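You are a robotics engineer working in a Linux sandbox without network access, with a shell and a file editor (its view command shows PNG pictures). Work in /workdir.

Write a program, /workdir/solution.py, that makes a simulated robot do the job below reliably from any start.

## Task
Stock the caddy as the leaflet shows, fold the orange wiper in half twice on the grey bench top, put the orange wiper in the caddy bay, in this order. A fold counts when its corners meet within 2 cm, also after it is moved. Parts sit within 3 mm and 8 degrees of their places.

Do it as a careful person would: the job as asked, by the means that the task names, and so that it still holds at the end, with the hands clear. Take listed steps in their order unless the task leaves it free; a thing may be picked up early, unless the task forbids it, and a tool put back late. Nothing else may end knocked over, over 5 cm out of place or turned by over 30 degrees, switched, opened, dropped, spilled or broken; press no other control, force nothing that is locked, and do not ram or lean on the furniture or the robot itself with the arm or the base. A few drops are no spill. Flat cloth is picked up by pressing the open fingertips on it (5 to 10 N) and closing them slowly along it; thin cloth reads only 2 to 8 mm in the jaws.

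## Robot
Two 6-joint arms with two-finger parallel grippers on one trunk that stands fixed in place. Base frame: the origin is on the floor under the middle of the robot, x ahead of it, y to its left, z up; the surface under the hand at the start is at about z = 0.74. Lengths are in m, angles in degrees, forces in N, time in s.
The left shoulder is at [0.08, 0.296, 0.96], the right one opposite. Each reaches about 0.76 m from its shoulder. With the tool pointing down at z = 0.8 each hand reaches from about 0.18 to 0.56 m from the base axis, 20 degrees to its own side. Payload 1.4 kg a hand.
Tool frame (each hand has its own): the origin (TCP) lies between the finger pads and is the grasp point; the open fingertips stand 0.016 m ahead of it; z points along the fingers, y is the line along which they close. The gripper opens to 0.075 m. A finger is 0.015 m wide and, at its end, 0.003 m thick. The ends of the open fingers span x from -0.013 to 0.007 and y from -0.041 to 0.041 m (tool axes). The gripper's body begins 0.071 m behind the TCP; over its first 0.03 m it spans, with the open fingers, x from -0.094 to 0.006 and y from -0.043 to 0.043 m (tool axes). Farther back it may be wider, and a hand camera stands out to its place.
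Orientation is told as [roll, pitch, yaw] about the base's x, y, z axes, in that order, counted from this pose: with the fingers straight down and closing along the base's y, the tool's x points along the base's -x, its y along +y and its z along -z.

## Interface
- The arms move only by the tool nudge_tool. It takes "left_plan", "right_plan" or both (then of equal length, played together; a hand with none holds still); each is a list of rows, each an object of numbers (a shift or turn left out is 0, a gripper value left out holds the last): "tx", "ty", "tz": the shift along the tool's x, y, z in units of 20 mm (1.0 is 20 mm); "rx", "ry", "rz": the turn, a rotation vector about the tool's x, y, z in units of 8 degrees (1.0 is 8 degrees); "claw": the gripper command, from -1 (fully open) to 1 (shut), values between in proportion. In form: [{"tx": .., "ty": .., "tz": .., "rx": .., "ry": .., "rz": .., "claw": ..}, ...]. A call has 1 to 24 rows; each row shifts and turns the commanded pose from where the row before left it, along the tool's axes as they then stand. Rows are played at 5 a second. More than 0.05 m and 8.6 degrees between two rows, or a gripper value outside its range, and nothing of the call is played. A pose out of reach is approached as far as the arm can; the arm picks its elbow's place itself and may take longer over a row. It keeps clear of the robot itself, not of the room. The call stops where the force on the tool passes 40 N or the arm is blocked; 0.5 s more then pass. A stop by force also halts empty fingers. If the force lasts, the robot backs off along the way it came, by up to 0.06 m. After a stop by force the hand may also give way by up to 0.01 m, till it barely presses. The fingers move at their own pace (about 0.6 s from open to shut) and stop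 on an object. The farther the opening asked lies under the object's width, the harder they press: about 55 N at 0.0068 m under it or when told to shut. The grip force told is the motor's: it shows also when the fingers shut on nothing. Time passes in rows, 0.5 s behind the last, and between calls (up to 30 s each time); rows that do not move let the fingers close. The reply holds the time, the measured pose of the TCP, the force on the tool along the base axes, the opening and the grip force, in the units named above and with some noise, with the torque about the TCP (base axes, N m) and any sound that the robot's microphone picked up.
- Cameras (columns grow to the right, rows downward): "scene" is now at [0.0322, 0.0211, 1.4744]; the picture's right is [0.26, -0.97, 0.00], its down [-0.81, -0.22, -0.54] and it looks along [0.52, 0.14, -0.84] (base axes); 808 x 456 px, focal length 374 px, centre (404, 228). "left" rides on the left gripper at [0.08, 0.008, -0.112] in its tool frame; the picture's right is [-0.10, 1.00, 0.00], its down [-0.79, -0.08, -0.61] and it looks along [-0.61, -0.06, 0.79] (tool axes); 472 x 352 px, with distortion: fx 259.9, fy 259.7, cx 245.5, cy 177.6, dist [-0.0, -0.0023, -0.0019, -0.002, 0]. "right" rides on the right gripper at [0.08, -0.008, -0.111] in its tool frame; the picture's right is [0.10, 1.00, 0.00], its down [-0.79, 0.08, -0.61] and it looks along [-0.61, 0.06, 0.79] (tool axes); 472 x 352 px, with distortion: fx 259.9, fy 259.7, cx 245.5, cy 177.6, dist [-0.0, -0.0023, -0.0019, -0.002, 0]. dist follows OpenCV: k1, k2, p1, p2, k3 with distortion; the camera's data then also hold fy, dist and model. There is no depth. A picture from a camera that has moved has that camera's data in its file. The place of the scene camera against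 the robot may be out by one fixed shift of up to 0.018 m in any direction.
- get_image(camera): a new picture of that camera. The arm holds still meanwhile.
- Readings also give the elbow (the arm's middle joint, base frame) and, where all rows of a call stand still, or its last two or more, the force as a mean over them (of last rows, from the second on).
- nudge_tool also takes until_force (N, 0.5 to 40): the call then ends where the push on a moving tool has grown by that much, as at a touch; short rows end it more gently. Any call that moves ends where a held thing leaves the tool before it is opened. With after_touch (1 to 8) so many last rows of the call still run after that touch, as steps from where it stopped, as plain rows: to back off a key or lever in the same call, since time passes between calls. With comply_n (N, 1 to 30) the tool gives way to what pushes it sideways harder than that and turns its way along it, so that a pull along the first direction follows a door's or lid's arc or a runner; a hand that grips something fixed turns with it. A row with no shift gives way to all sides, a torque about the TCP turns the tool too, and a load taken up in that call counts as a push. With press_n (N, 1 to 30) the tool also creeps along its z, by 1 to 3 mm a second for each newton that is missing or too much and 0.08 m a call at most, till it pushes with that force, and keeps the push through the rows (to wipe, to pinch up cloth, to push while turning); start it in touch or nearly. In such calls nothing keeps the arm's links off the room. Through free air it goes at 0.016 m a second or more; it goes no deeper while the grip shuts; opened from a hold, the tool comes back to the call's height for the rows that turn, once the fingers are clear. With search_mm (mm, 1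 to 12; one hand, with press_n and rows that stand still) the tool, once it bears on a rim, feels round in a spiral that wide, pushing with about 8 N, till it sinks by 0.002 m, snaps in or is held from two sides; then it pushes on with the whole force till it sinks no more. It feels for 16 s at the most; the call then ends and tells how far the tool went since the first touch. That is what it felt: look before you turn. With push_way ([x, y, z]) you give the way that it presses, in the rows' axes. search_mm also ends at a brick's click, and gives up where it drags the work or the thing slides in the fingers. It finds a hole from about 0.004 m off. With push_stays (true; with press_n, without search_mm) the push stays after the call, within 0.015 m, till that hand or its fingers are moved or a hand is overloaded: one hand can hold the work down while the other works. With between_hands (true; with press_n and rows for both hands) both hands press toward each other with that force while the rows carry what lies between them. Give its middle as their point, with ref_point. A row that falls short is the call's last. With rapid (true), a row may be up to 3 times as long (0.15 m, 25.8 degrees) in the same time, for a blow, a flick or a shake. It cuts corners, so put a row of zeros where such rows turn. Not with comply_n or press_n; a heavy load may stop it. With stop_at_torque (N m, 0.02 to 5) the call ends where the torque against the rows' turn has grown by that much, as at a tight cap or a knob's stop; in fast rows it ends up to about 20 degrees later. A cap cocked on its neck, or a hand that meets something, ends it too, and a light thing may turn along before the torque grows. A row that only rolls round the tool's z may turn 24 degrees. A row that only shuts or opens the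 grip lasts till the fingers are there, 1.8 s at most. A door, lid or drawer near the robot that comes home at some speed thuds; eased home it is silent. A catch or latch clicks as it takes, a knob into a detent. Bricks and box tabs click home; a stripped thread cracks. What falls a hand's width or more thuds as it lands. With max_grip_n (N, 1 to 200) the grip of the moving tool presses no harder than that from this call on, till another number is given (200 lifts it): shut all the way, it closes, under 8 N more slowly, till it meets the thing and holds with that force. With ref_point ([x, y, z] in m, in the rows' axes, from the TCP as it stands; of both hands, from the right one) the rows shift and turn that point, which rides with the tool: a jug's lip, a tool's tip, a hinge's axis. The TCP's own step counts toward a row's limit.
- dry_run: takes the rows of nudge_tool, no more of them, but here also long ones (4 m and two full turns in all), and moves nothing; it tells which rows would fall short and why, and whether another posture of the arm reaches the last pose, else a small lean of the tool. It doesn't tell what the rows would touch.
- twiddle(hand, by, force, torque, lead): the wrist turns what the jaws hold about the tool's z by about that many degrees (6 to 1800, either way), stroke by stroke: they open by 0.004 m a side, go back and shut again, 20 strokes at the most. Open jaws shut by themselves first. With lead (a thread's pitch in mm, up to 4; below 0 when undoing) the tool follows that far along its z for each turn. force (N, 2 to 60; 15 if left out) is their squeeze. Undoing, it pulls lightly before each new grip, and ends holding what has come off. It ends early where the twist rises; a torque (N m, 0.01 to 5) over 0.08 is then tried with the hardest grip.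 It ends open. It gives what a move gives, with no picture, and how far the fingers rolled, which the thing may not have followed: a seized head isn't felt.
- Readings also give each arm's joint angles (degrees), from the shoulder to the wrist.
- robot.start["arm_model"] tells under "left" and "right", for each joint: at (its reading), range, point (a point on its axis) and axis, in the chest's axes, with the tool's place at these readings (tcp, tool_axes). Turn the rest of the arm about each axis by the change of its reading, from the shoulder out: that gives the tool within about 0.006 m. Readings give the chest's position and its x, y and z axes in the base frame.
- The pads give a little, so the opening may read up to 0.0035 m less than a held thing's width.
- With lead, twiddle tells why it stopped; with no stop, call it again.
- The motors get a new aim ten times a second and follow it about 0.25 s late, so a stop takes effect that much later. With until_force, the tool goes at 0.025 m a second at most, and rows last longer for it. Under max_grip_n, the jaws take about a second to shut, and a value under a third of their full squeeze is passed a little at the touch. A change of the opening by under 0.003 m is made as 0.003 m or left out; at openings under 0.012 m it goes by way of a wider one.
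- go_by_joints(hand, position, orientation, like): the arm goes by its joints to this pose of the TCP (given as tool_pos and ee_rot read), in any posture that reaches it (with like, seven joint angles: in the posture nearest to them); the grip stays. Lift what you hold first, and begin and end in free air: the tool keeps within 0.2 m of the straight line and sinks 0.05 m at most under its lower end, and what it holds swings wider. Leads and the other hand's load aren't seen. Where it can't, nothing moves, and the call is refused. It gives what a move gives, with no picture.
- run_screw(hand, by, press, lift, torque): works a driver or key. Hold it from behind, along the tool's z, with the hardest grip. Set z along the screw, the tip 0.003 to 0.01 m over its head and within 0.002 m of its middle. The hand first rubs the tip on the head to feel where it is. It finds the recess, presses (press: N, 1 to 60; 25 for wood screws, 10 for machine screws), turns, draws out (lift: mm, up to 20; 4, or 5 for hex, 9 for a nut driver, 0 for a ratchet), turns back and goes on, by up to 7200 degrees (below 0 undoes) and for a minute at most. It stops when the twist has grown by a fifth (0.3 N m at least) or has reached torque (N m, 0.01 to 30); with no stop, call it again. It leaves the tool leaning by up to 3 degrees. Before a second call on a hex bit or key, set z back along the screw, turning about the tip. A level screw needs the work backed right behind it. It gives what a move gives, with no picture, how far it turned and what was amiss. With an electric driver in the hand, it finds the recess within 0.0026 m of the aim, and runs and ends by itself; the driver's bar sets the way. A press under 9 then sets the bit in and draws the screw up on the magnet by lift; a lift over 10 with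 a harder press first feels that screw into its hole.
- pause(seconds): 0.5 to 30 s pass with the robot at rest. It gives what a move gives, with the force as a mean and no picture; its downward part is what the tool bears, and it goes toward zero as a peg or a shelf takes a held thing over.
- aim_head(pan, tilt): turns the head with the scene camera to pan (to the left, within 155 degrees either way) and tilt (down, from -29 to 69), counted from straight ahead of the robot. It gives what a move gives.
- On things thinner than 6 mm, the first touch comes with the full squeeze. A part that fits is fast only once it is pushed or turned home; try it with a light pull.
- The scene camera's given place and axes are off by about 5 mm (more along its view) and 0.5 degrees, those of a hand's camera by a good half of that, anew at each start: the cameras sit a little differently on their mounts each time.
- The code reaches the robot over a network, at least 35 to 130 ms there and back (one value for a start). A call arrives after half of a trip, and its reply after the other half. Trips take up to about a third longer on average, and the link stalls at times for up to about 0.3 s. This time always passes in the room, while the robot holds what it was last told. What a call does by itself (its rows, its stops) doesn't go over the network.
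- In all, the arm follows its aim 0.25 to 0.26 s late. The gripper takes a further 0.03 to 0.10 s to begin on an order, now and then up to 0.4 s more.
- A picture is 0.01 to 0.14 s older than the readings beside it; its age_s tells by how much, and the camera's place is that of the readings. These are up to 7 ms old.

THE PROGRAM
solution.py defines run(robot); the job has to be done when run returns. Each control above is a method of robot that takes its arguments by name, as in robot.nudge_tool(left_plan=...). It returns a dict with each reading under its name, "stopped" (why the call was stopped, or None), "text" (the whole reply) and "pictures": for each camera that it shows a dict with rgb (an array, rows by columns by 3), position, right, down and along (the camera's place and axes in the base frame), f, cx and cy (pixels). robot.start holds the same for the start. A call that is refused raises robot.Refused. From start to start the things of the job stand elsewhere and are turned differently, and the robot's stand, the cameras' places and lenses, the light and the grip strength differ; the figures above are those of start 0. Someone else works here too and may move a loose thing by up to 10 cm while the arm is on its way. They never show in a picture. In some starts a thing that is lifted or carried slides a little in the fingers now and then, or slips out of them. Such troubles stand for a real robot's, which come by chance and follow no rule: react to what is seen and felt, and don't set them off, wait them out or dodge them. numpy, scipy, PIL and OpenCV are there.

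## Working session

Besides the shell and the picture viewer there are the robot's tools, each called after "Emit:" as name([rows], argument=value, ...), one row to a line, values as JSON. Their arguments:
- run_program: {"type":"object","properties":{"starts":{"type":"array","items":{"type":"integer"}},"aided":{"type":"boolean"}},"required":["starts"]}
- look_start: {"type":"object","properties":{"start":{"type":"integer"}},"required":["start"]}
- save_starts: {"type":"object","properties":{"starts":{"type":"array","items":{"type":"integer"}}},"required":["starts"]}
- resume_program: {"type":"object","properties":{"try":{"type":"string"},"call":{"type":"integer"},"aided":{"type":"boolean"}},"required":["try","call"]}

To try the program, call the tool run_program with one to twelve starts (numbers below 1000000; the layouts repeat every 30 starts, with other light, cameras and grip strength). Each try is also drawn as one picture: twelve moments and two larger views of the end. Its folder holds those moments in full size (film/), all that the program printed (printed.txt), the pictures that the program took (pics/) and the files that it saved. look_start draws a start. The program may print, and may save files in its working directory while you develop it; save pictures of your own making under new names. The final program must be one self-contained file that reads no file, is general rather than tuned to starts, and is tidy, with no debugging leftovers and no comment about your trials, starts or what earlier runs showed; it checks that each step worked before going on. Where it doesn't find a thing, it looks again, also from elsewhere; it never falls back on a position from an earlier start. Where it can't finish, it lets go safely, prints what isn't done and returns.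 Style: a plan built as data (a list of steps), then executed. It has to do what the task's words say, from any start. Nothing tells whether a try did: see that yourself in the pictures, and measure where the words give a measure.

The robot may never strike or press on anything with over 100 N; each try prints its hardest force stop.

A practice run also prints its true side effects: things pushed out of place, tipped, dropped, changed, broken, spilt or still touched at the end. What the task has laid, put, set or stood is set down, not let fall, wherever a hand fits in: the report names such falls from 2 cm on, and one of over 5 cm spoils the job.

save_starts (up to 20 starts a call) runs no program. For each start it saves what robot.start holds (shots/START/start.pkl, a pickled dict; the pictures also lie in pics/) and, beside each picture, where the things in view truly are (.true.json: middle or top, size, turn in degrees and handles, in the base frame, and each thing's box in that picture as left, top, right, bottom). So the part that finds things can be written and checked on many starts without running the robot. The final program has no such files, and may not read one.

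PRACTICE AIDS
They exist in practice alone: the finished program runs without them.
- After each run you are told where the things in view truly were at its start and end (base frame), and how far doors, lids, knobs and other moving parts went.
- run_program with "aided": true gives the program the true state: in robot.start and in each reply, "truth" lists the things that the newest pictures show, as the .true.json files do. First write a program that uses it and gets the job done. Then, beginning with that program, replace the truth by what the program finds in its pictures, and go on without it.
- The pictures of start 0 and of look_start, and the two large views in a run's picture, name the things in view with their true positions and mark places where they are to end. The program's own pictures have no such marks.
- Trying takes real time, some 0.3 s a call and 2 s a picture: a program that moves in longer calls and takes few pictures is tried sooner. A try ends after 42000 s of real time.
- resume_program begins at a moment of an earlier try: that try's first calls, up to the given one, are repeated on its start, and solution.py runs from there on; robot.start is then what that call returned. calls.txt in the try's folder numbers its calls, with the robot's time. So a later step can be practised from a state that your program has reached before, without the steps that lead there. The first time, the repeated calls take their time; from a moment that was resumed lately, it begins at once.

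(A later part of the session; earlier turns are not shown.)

```bash
cd /workdir/dev; wc -l src/*.py c43lib.py c45t.py dbg.py; cat c43lib.py; cat c45t.py
```

```text
   107 src/00_head.py
   304 src/10_arm.py
   115 src/20_view.py
   131 src/25_things.py
   281 src/30_deck.py
   201 src/35_parts.py
   175 src/40_room.py
   137 src/60_wiper.py
   213 src/62_handling.py
   176 src/64_spreading.py
   115 src/66_folding.py
    24 c43lib.py
    26 c45t.py
    68 dbg.py
  2073 total
def edge_gather(point,inward,depth=0.032,out=0.008,rise=0.0035):
    w=depth+out
    return Pinch(at_height(point+(depth-out)/2*inward,BENCH_Z+0.0015),inward,w,inward*w/2,rise=rise)
def fold_first(rig, room, outline):
    far = Hem.toward(outline, 0)
    corners = {hand: far.corners[other(hand)] for hand in SIDE}
    def refined(corners,views):
        out=dict(corners)
        for hand,c in corners.items():
            seen=corners_seen(views,c,outline.middle-c,0.02)
            if seen: out[hand]=seen[0].point
        dbg('corners',out); return out
    corners=refined(corners,[rig.look('scene')])
    def crease_of(corners):
        inward=-Hem(corners).inward
        return Hem({hand: corner+HALF_SIDE*inward for hand,corner in corners.items()})
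    crease=crease_of(corners)
    pinches = {hand: first_pleats(crease.corners[hand], side * crease.along) for hand, side in SIDE.items()}
    motion = taking(crease.corners['left'], -90 - heading_of(crease.along), np.array([0.33,-0.085,WIPER_Z+PLY]))
    holds = choose_holds(room, pinches, motions=[motion])
    hover_over(rig, room, holds, 0.08)
    seen=crease_of(refined(corners,[rig.look(hand) for hand in SIDE]))
    holds={hand:hold.moved(pose_of(seen.corners[hand]-crease.corners[hand])) for hand,hold in holds.items()}
    double_over(rig, room, close_on(rig, holds), motion, level(180))
def rolled(axes,t,angle): return Rotation.from_rotvec(np.cross(UP,t)*np.radians(angle)).as_matrix()@axes
def flip(rig,room,o,A=0.06,D=0.022,SHORT=0.015,ROLL=60,H=0.02):
    end,goal=Hem.toward(o,90),Hem.toward(o,-90); t=-goal.inward
    point=end.corners['left']+A*end.along
    idle=rig.arms['left'].balls
    holds=choose_holds(room,{'right':[edge_gather(point,end.inward,D)]},idle)
    hover_over(rig,room,holds,0.04)
    closer=Outline(rig.look('right'),point)
    along, inward = ((closer.points[closer.sure] - point) @ way for way in (end.along, end.inward))
    near = (np.abs(along) < 0.03) & (np.abs(inward) < 0.02)
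    off=np.median(inward[near])*end.inward
    holds["right"] = holds["right"].moved(pose_of(off))
    holds=close_on(rig,holds); h=holds['right']
    start=h.pinch.at(0); aim=at_height(goal.corners['right']-A*goal.along+SHORT*goal.inward,start[2]); dbg('aim',start,aim)
    st=[(0.1,0.04,0.1),(0.22,0.06,0.25),(0.36,0.072,0.4),(0.5,0.076,0.6),(0.64,0.072,0.75),(0.78,0.06,0.9),(0.9,0.042,1),(1,H,1)]
    poses=[at_tip(start+s*(aim-start)+z*UP,rolled(h.axes,t,a*ROLL)) for s,z,a in st]
    follow(rig,room,{'right':poses},step=0.02,rest=2); rig.look('right'); W('down')
    p=rig.arms['right'].pose; up=p[:3,1]*np.sign(p[2,1])
    ops=line(0.003,0.035,5)
    rig.press({'right':[shifted(p,up*x/2) for x in ops]},{},{'right':ops},rest=2)
    p=rig.arms['right'].pose
    rig.move({'right':[shifted(p,0.04*t+0.005*UP),shifted(p,0.06*t+0.05*UP)]},step=0.012); rig.look('right')
    park(rig,room); o=survey(rig,'square'); o.misfit(HALF_SIDE,HALF_SIDE)
def run(robot):
    rig,caddy=dev_setup(robot,park=False); room=dev_room(caddy)
    flip(rig,room,survey(rig,'strip'),ARGS)
```

```bash
cd /workdir/dev; cat src/62_handling.py; cat src/10_arm.py
```

```text
# ---------------------------------------------------------------- handling the wiper

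PLEAT_OPENING = 0.040
PLY = 0.002
# Openings of the jaws: with nothing in them, with a good hold on cloth at the least, with one ply at the most.
EMPTY, THINNEST, ONE_PLY = 0.0002, 0.0008, 0.0031


@dataclass
class Pinch:
    """A grip on flat cloth: the place between the open fingertips and the way from the first to the second.

    Fingertips that stand on the cloth draw its top ply into a pleat; on the bench astride a corner they
    gather all plies. The hand moves by drift while its fingers close. facing, if given,
    tells which way round the hand has to stand. The second fingertip stands higher than the first by rise.
    """

    place: np.ndarray
    way: np.ndarray
    opening: float = PLEAT_OPENING
    drift: np.ndarray = field(default_factory=lambda: np.zeros(3))
    facing: np.ndarray = None
    cost: float = 0.0
    least_lean: int = -20
    rise: float = 0.0

    def at(self, opening):
        return self.place + self.drift * max(1 - opening / self.opening, 0)

    def moved(self, motion):
        turn = motion[:3, :3]
        return replace(self, place=carry(motion, self.place), way=turn @ self.way, drift=turn @ self.drift,
                       facing=None if self.facing is None else turn @ self.facing)


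@dataclass
class Hold:
    """A pinch and the hand's heading and lean for it."""

    pinch: Pinch
    heading: float
    lean: float
    cost: float = 0.0

    @property
    def axes(self):
        return tool_axes(self.heading, self.lean)

    def pose(self, opening=FULL_OPENING):
        roll = np.cross(self.pinch.way, UP) * self.pinch.rise / np.clip(opening + 0.003, 0.016, self.pinch.opening)
        return at_tip(self.pinch.at(opening), Rotation.from_rotvec(roll).as_matrix() @ self.axes)

    def moved(self, motion):
        return replace(self, pinch=self.pinch.moved(motion), heading=self.heading + heading_of(motion[:3, 0]))


def taking(start, turn, end):
    """The level motion that takes one point to another and turns about it."""
    return pose_of(end) @ turn_about_z(turn) @ pose_of(-start)


def tips(rig, hands=SIDE):
    return {hand: tip_of(rig.arms[hand].pose) for hand in hands}


def holds_for(room, hand, pinch, motions):
    """The ways in which a hand can take a pinch and undo it after motions, each with the arm's balls there."""
    holds = [Hold(replace(pinch, facing=level(heading)), heading, lean, pinch.cost + (lean / 25) ** 2)
             for heading in wrapped(heading_of(pinch.way) + np.array([-90, 90])) for lean in range(pinch.least_lean, 56, 5)
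             if pinch.facing is None or pinch.facing @ level(heading) > -1e-6]
    poses = np.array([[hold.pose(), hold.pose(0), shifted(hold.pose(), 0.04 * UP)] for hold in holds])
    poses = np.concatenate([poses] + [motion @ poses for motion in motions], 1)
    points, axes = poses[..., :3, 3], poses[..., :3, :3]
    fits = in_reach(hand, points, axes, spare=0.015, room=7).all(1)
    twists = wrapped(heading_of(axes[..., 1]) - 90 - heading_of(points - arm_root(hand)))
    balls = [arm_balls(hand, points[:, k], axes[:, k], pinch.opening * (k % 3 != 1)) for k in range(poses.shape[1])]
    costs = crowding(np.min([room.clearance(each) for each in balls], 0), 0.015) + ((twists / 70) ** 4).max(1)
    return [(replace(holds[k], cost=holds[k].cost + costs[k]), [(middles[k], radii) for middles, radii in balls])
            for k in np.flatnonzero(fits & (costs < 100))]


def best_holds(room, pinches, idle=None, motions=()):
    """The cheapest holds, out of several pinches for each hand, that keep the arms apart; and their cost.

    idle holds the balls of an arm that stays where it is.
    """
    options = [[option for pinch in some for option in holds_for(room, hand, pinch, motions)] for hand, some in pinches.items()]
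    choices = [(sum(hold.cost for hold, _ in each), *zip(*each)) for each in product(*options)]
    best, least = None, 200
    for cost, holds, balls in sorted(choices, key=lambda choice: choice[0]):
        if cost < least:
            cost += crowding(min(map(balls_apart, balls[0], repeat(idle) if idle else balls[1])) - 0.012, 0.025)
        if cost < least:
            best, least = dict(zip(pinches, holds)), cost
    return best, least


def choose_holds(room, pinches, idle=None, motions=()):
    holds, cost = best_holds(room, pinches, idle, motions)
    if holds is None:
        raise Trouble("the hands cannot take the wiper where it lies")
    dbg('chosen', round(cost, 1), [(round(h.heading), h.lean, h.pinch.place[:2]) for h in holds.values()])  #dbg
    return holds


def hover_over(rig, room, holds, height):
    travel(rig, room, {hand: shifted(hold.pose(), height * UP) for hand, hold in holds.items()},
           jaws={hand: hold.pinch.opening for hand, hold in holds.items()})


def touch_down(rig, poses, weights):
    """Bring fingertips straight down until they press with their weights; returns how far off they are."""
    rig.settle({hand: shifted(pose, 0.009 * UP) for hand, pose in poses.items()}, within=0.002, step=0.02)
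    rig.press({hand: [shifted(pose, z * UP) for z in (0.006, 0.003, 0.001, 0, 0)] for hand, pose in poses.items()},
              {hand: [-share * weights[hand] * UP for share in (0, 0, 0, 0.5, 1)] for hand in poses})
    misses = {hand: tips(rig)[hand] - tip_of(pose) for hand, pose in poses.items()}
    dbg('touch', {hand: (np.round(1e3 * misses[hand], 1), rig.arms[hand].force) for hand in poses})  #dbg
    return {hand: np.clip(miss, (-0.01, -0.01, -0.004), (0.01, 0.01, 0.03)) for hand, miss in misses.items()}


def lift_off(rig, weights, height=0.025):
    """Take the weights off the fingertips before they rise, so that they do not skid."""
    rises = (0, 0, 0, 0.002, 0.005, 0.01, height)
    rig.press({hand: [shifted(rig.arms[hand].pose, rise * UP) for rise in rises] for hand in weights},
              {hand: [-share * weight * UP for share in (0.6, 0.3, 0, 0, 0, 0, 0)] for hand, weight in weights.items()})


def close_on(rig, holds, lift=0.025):
    """Press the fingertips on the cloth and close them along it; returns the holds as they came about."""
    weights = {hand: 7.0 if hold.pinch.place[2] > BENCH_Z + PLY / 2 else 4.5 for hand, hold in holds.items()}
    misses = touch_down(rig, {hand: hold.pose() for hand, hold in holds.items()}, weights)
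    [rig.look(hand) for hand in holds]  #dbg
    for _ in range(3):
        count = int(max(rig.arms[hand].opening for hand in holds) / 0.0035) + 1
        openings = {hand: line(rig.arms[hand].opening, 0, count) for hand in holds}
        ways = {hand: [shifted(hold.pose(each), misses[hand]) for each in openings[hand]]
                for hand, hold in holds.items()}
        forces = {hand: [weights[hand] * (min(0.55, 30 * each) * unit(hold.pinch.drift) - UP)
                         for each in openings[hand]] for hand, hold in holds.items()}
        if not rig.press(ways, forces, openings, rest=2):
            break
    [rig.look(hand) for hand in holds]; dbg('closed', [rig.arms[hand].opening for hand in holds]); W('closed')  #dbg
    rig.shift(dict.fromkeys(holds, lift * UP), step=lift / 1.9)
    if not all(THINNEST <= rig.arms[hand].opening < 0.012 for hand in holds):
        raise Trouble("the fingers did not catch the wiper")
    return {hand: hold.moved(pose_of(at_height(misses[hand], 0))) for hand, hold in holds.items()}


def set_down(rig, holds, weight=1.0):
    """Set held cloth down and open the fingers the way that they closed, so that it springs flat."""
    weights = dict.fromkeys(holds, weight)
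    touch_down(rig, {hand: hold.pose(0) for hand, hold in holds.items()}, weights)
    [rig.look(hand) for hand in holds]; FE('placed')  #dbg
    openings = dict.fromkeys(holds, line(0.003, PLEAT_OPENING, 9))
    ways = {hand: [shifted(rig.arms[hand].pose, hold.pinch.at(each) - hold.pinch.at(0)) for each in openings[hand]]
            for hand, hold in holds.items()}
    rig.press(ways, {hand: [-weight * UP] * 9 for hand in holds}, openings, rest=2)
    [rig.look(hand) for hand in holds]; FE('opened')  #dbg
    lift_off(rig, weights, 0.04)


def lead_wiper(rig, room, tracks, ends, shares=None, step=0.025, **options):
    """Lead fingertips along equally long lists of points while the hands turn toward end axes."""
    wishes = {}
    for hand, track in tracks.items():
        start = rig.arms[hand].pose
        end = at_tip(track[-1], ends[hand])
        shares = line(0, 1, len(track)) if shares is None else shares
        wishes[hand] = [at_tip(point, turning(hand, start, end, share)) for point, share in zip(track, shares)]
    follow(rig, room, wishes, step=step, **options)
    if any(rig.arms[hand].opening < EMPTY for hand in tracks):
        raise Trouble("the wiper slipped out of the fingers")


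def line(start, end, count):
    return np.linspace(start, end, count + 1)[1:]


def carry_wiper(rig, room, tops, axes):
    """Lift the held cloth and bring the fingertips to their tops, turning it on the way."""
    starts = tips(rig, tops)
    first, last = (np.mean(list(each.values()), 0) for each in (starts, tops))
    shares = line(0, 1, 10)
    late, early = np.clip(1.6 * shares - 0.6, 0, 1), np.minimum(2 * shares, 1)
    across, up = (late, early) if last[2] > first[2] + 0.05 else (shares, shares**3)
    middles = first + (last - first) * np.c_[across, across, up]
    tracks = {}
    for hand in tops:
        out, goal = starts[hand] - first, tops[hand] - last
        turns = heading_of(out) + wrapped(heading_of(goal) - heading_of(out)) * across
        spans = line(np.linalg.norm(out[:2]), np.linalg.norm(goal[:2]), len(shares))
        tracks[hand] = middles + level(turns) * spans[:, None] + shares[:, None] * goal[2] * UP
    lead_wiper(rig, room, tracks, axes, across, step=0.03, rest=3)


def span_of(rig):
    return np.linalg.norm(np.subtract(*tips(rig).values()))


def park(rig, room, hands=SIDE):
    travel(rig, room, {hand: park_pose(hand) for hand in hands})


def let_go(rig, room, hands=SIDE):
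    """Bring held cloth down well within the bench's edge, open the hands and take them out of the way."""
    holding = {hand: tip for hand, tip in tips(rig, hands).items() if rig.arms[hand].opening < 0.012 and tip[2] > WIPER_Z + 0.035}
    with suppress(Trouble):
        if holding:
            inward = max(room.front + 0.15 - min(tip[0] for tip in holding.values()), 0) * level(0)
            tracks = {hand: [tip + inward / 2, *line(tip + inward, at_height(tip + inward, WIPER_Z + 0.02), 4)] for hand, tip in holding.items()}
            lead_wiper(rig, room, tracks, {hand: rig.arms[hand].pose[:3, :3] for hand in holding})
    rig.shift(dict.fromkeys(hands, 0.003 * UP), jaws=dict.fromkeys(hands, PLEAT_OPENING), rest=2)
    park(rig, room, hands)
# ---------------------------------------------------------------- the arms

SIDE = {"left": 1.0, "right": -1.0}
SHOULDER_OUT, UPPER_ARM, FOREARM, WRIST, HAND, TCP_ASIDE = 0.02, 0.264, 0.2522, 0.074, 0.1666, 0.044
FOREARM_BEND = np.radians(13.76)
JOINT_RANGE = np.array([[-148, 173], [-88, 118], [2, 175], [-88, 88], [2, 178], [-118, 118]], float)
PLAY = 0.16
# For each joint: the angle that its friction makes it trail by, and its stiffness in N m per radian.
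FRICTION = np.array([0.22, 0.68, 0.52, 0.25, 0.24, 0.28])
STIFFNESS = np.array([80.0, 80.0, 80.0, 11.0, 11.0, 10.0])
FULL_OPENING = 0.075
FINGER_END = np.array([0.0, 0.0, 0.016])
CAMERA_PLACE = np.array([0.08, 0.0, -0.112])
# A finger from its tip up: z, the x of its sloping edge, its thickness.
FINGER_SHAPE = [(0.014, -0.010, 0.003), (0.005, -0.018, 0.004), (-0.005, -0.027, 0.005), (-0.015, -0.036, 0.007),
                (-0.027, -0.047, 0.012), (-0.040, -0.060, 0.017), (-0.057, -0.090, 0.023)]


def arm_root(hand):
    return np.array([0.06, 0.3 * SIDE[hand], 0.96])


def solve_arm(hand, points, axes):
    """Joint angles for tool points and axes, and the length that the arm has to spare."""
    side = SIDE[hand]
    tool_x, tool_z = axes[..., :, 0], axes[..., :, 2]
    wrist = points - TCP_ASIDE * tool_x - HAND * tool_z - arm_root(hand)
    swing = heading_of(wrist)
    out, across = level(swing), level(swing + 90)
    pitch = np.arctan2((tool_z * out).sum(-1), tool_z[..., 2] + 0 * swing) % (2 * np.pi)
    far = (wrist * out).sum(-1) - WRIST * np.sin(pitch) - SHOULDER_OUT
    high = wrist[..., 2] - WRIST * np.cos(pitch)
    span = np.hypot(far, high)
    bend = np.arccos(np.clip((span**2 - UPPER_ARM**2 - FOREARM**2) / (2 * UPPER_ARM * FOREARM), -1, 1))
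    shoulder = np.arctan2(far, high) - np.arctan2(FOREARM * np.sin(bend), UPPER_ARM + FOREARM * np.cos(bend))
    elbow = bend + FOREARM_BEND
    rest_x = np.cos(pitch)[..., None] * out - np.sin(pitch)[..., None] * UP
    twist = np.arctan2((np.cross(rest_x, tool_x) * tool_z).sum(-1), (rest_x * tool_x).sum(-1))
    sideways = np.pi / 2 + side * np.arcsin(np.clip((tool_z * across).sum(-1), -1, 1))
    angles = [-side * np.radians(swing), shoulder, elbow, pitch - shoulder - elbow, sideways, -side * twist]
    return np.degrees(np.stack(angles, -1)), UPPER_ARM + FOREARM - span


def in_reach(hand, points, axes, spare=0.012, room=4.0):
    angles, left_over = solve_arm(hand, points, axes)
    inside = (angles > JOINT_RANGE[:, 0] + room) & (angles < JOINT_RANGE[:, 1] - room)
    return inside.all(-1) & (left_over > spare)


def joints_at(hand, pose):
    return solve_arm(hand, pose[:3, 3], pose[:3, :3])[0]


def arm_points(hand, angles):
    """The shoulder, the elbow and the two wrist points at these joint angles."""
    out = level(-SIDE[hand] * angles[..., :1])
    pitches = np.cumsum(np.radians(angles[..., 1:4]), -1) - [0, FOREARM_BEND, 0]
    links = (np.sin(pitches)[..., None] * out + np.cos(pitches)[..., None] * UP) * [[UPPER_ARM], [FOREARM], [WRIST]]
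    return np.cumsum(np.concatenate([arm_root(hand) + SHOULDER_OUT * out, links], -2), -2)


def pose_at(hand, angles):
    side = SIDE[hand]
    points = arm_points(hand, angles)
    sideways, twist = np.radians(angles[4:])
    along, across = unit(points[3] - points[2]), level(90 - side * angles[0])
    tool_z = np.sin(sideways) * along - side * np.cos(sideways) * across
    rest_x = np.cross(across, along)
    tool_x = np.cos(twist) * rest_x - side * np.sin(twist) * np.cross(tool_z, rest_x)
    axes = np.stack([tool_x, np.cross(tool_z, tool_x), tool_z], 1)
    return pose_of(points[3] + HAND * tool_z + TCP_ASIDE * tool_x, axes)


def hand_balls(hand, opening):
    """Balls that fill the hand, in the tool's frame: rows of x, y, z and radius."""
    balls = []
    for z, far_x, thick in FINGER_SHAPE:
        for x in np.linspace(0.007 - thick / 2, far_x + thick / 2, 2 + int((0.007 - far_x) / 0.014)):
            balls += [(x, side * (opening + thick) / 2, z, thick / 2) for side in (-1, 1)]
    balls += [(x, y, -0.076, 0.014) for x in (-0.082, -0.044, -0.006) for y in (-0.034, -0.011, 0.011, 0.034)]
    balls += [(-TCP_ASIDE, 0, z, 0.032) for z in (-0.11, -0.14, -0.17)]
    balls += [(x, 0.004 * SIDE[hand], -0.118, 0.008) for x in (0.005, 0.025, 0.045, 0.06)]
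    return np.array(balls + [(0.084, 0.008 * SIDE[hand], -0.117, 0.019)])


def lowest_of(pose):
    """The height of the open hand's lowest point."""
    balls = hand_balls("left", FULL_OPENING)
    return (carry(pose, balls[:, :3])[:, 2] - balls[:, 3]).min()


def reading_error(hand, read, errors, slack=0.0):
    """The motion that takes a pose as read to the real one.

    errors holds six joint offsets and the small motion by which the arm's root is off; slack is
    where the first joint stands in its play. The other joints sag under the arm's weight.
    """
    angles = joints_at(hand, read)
    points = arm_points(hand, angles)
    out = (points - points[0]) @ level(-SIDE[hand] * angles[0])
    sag = [slack, 0.45 * out[1:].sum(), 0, 3.8 * (out[3] - out[2]), -0.2 * np.tanh((angles[4] - 90) / 15), 0]
    root = pose_of(arm_root(hand))
    real = root @ small_motion(errors[6:]) @ between(root, pose_at(hand, angles + errors[:6] + sag))
    return real @ np.linalg.inv(pose_at(hand, angles))


def give_under(hand, angles, force):
    """By how much the joints give way when the fingertips press with a force."""
    tips = [carry(pose_at(hand, angles + turn), FINGER_END) for turn in np.r_[np.zeros((1, 6)), 0.01 * np.eye(6)]]
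    return np.degrees((tips[1:] - tips[0]) @ force / np.radians(0.01) / STIFFNESS)


@dataclass
class Arm:
    """What is known of one arm: its readings, its fitted errors and how it is commanded.

    The command lies beyond the aimed joint angles by lag, which overcomes the joints' friction.
    """

    hand: str
    errors: np.ndarray = field(default_factory=lambda: np.zeros(12))
    camera_error: np.ndarray = field(default_factory=lambda: np.eye(4))
    lag: np.ndarray = field(default_factory=lambda: np.zeros(6))
    aim: np.ndarray = None
    command: np.ndarray = None
    read: np.ndarray = None
    angles: np.ndarray = None
    force: np.ndarray = None
    opening: float = FULL_OPENING
    slack: float = 0.0

    def take(self, reply, way=()):
        """Take over the readings after the arm has come along a way of joint angles."""
        roll, pitch, yaw = reply[f"{self.hand}_ee_rot"]
        self.read = tool_pose(reply[f"{self.hand}_tool_pos"], yaw, -pitch, roll)
        angles = joints_at(self.hand, self.read)
        if self.angles is not None:
            between_ends = [each[0] for each in way if abs(each[0] - angles[0]) > 0.5]
            for change in np.diff([self.angles[0], *between_ends, angles[0]]):
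                self.slack = np.clip(self.slack - change, -PLAY, PLAY)
        self.angles = angles
        self.force = np.array(reply.get(f"{self.hand}_mean force", reply[f"{self.hand}_contact_force"]))
        self.opening = reply[f"{self.hand}_opening"]

    def rebase(self, lag):
        """Reckon the command anew from the readings."""
        self.aim, self.lag = self.angles, lag
        self.command = pose_at(self.hand, self.angles + lag)

    def steps(self, poses, forces):
        """For each pose as read: the aim, the lag and the command that presses with a force."""
        aim, lag = self.aim, self.lag
        for pose, force in zip(poses, forces):
            before, aim = aim, joints_at(self.hand, pose)
            lag = np.clip(lag + 10 * (aim - before), np.minimum(lag, -FRICTION), np.maximum(lag, FRICTION))
            give = 0 if force is None else give_under(self.hand, aim, force)
            yield aim, lag, pose_at(self.hand, aim + lag + give)

    def error_at(self, read):
        return reading_error(self.hand, read, self.errors, self.slack)

    def as_read(self, real):
        read = real
        for _ in range(3):
            read = np.linalg.solve(self.error_at(read), real)
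        return read

    @property
    def pose(self):
        return self.error_at(self.read) @ self.read

    @property
    def point(self):
        return self.pose[:3, 3]

    @property
    def balls(self):
        return balls_at(self.hand, self.pose, self.opening)


def claw_for(opening):
    return float(np.clip(1 - 2 * opening / FULL_OPENING, -1, 1))


def row_between(start, end):
    six = six_of(between(start, end))
    values = np.r_[six[:3] / 0.02, np.degrees(six[3:]) / 8]
    return dict(zip(("tx", "ty", "tz", "rx", "ry", "rz"), values.tolist()))


def spread(starts, goals, step, turn):
    """Equally many evenly spaced poses for several hands, from their starts to their goals."""
    gaps = np.array([gap(start, goal) for start, goal in zip(starts, goals)])
    count = max(1, int(np.ceil((gaps / [step, turn]).max() - 1e-6)))
    return [[blend(start, goal, (k + 1) / count) for k in range(count)] for start, goal in zip(starts, goals)]


class Rig:
    """The robot, moved and read in corrected poses."""

    def __init__(self, robot):
        self.robot = robot
        self.arms = {hand: Arm(hand) for hand in SIDE}
        self.scene_error = np.eye(4)
        self.take(robot.start)
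        for arm in self.arms.values():
            arm.rebase(arm.lag)

    def take(self, reply, ways=None):
        for hand, arm in self.arms.items():
            arm.take(reply, (ways or {}).get(hand, ()))
        return reply

    def play(self, ways, openings=None, forces=None, rest=0, **options):
        """Take hands through equally many poses as read; tells why it stopped, if it did.

        openings and forces hold, for some of the hands, one value for each pose.
        """
        openings, forces = openings or {}, forces or {}
        steps = {hand: list(self.arms[hand].steps(way, forces.get(hand, [None] * len(way)))) for hand, way in ways.items()}
        plans, lasts = {hand: [] for hand in ways}, [self.arms[hand].command for hand in ways]
        for index, commands in enumerate(zip(*([command for _, _, command in each] for each in steps.values()))):
            for hand, last, poses in zip(ways, lasts, spread(lasts, commands, 0.049, 8.5)):
                jaws = {"claw": claw_for(openings[hand][index])} if hand in openings else {}
                plans[hand] += [{**row_between(*pair), **jaws} for pair in zip([last] + poses, poses)]
            lasts = commands
        before = {hand: self.arms[hand].angles for hand in ways}
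        total = len(next(iter(plans.values()))) + rest
        for part in np.array_split(np.arange(total), -(-total // 24)):
            rows = {f"{hand}_plan": [(plan + [{}] * rest)[k] for k in part] for hand, plan in plans.items()}
            reply = self.robot.nudge_tool(**rows, **options)
            stopped = reply["stopped"] or ("out of reach" if "out of reach" in reply["text"] else None)
            if stopped:
                break
        self.take(reply, {hand: [aim for aim, _, _ in each] for hand, each in steps.items() if not stopped})
        for hand, each in steps.items():
            arm = self.arms[hand]
            arm.aim, arm.lag, arm.command = each[-1]
            dbg_move(self, hand, reply, options)  #dbg
            if stopped:
                arm.rebase(np.zeros(6))
            elif hand not in forces:
                moved = (np.abs(arm.angles - before[hand]) > 0.1) & (np.abs(arm.lag) >= FRICTION)
                lag = np.clip(joints_at(hand, arm.command) - arm.angles, -1.6 * FRICTION, 1.6 * FRICTION)
                arm.rebase(lag + 0.25 * moved * (np.sign(arm.lag) * FRICTION - lag))
        return stopped

    def glide(self, ways, step=0.038, jaws=None, **options):
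        """Take hands through equally many poses as read, in steps of a length; jaws tells their openings."""
        fine = {hand: [pose_at(hand, self.arms[hand].aim)] for hand in ways}
        for goals in zip(*ways.values()):
            for hand, poses in zip(ways, spread([each[-1] for each in fine.values()], goals, step, min(7.0, 400 * step))):
                fine[hand] += poses
        openings = {hand: [opening] * len(fine[hand]) for hand, opening in (jaws or {}).items()}
        return self.play({hand: poses[1:] for hand, poses in fine.items()}, openings, **options)

    def move(self, ways, **options):
        return self.glide({hand: [self.arms[hand].as_read(pose) for pose in way] for hand, way in ways.items()},
                          **options)

    def shift(self, shifts, **options):
        return self.move({hand: [shifted(self.arms[hand].pose, by)] for hand, by in shifts.items()}, **options)

    def settle(self, poses, within=0.001, tries=3, **options):
        """Move hands to poses, and again where they have come to rest beside them."""
        for _ in range(tries):
            off = {hand: [pose] for hand, pose in poses.items()
                   if (np.array(gap(self.arms[hand].pose, pose)) > (within, 0.7)).any()}
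            if off:
                halves = {hand: [blend(self.arms[hand].pose, way[0], 0.6)] + way for hand, way in off.items()}
                self.move(halves, **options)

    def press(self, ways, forces, openings=None, **options):
        """Take hands through poses in touch with something, one row each, while they press with forces."""
        return self.play({hand: [self.arms[hand].as_read(pose) for pose in way] for hand, way in ways.items()},
                         openings, forces, **options)

    def swing(self, goals, **options):
        """Take hands to poses by turning their joints evenly, never sinking below both ends."""
        ways = {}
        for hand, goal in goals.items():
            arm = self.arms[hand]
            last = arm.as_read(goal)
            way = [pose_at(hand, arm.aim + share * (joints_at(hand, last) - arm.aim)) for share in (0.25, 0.5, 0.75)]
            floor = min(lowest_of(arm.read), lowest_of(last))
            ways[hand] = [shifted(pose, UP * max(0, floor - lowest_of(pose))) for pose in way] + [last]
        return self.glide(ways, **options)

    def look(self, camera):
        view = View(self.robot.get_image(camera=camera)["pictures"][camera])
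        if camera == "scene":
            view.pose = view.given @ self.scene_error
        else:
            arm = self.arms[camera]
            view.read, view.slack, view.tool, view.opening = arm.read, arm.slack, arm.pose, arm.opening
            view.pose = arm.error_at(arm.read) @ view.given @ arm.camera_error
        view.arms_in_view = [arm.balls for hand, arm in self.arms.items() if hand != camera]
        dbg_view(self, camera, view)  #dbg
        return view

    def look_round(self):
        return [self.look(camera) for camera in ("scene", *SIDE)]
```

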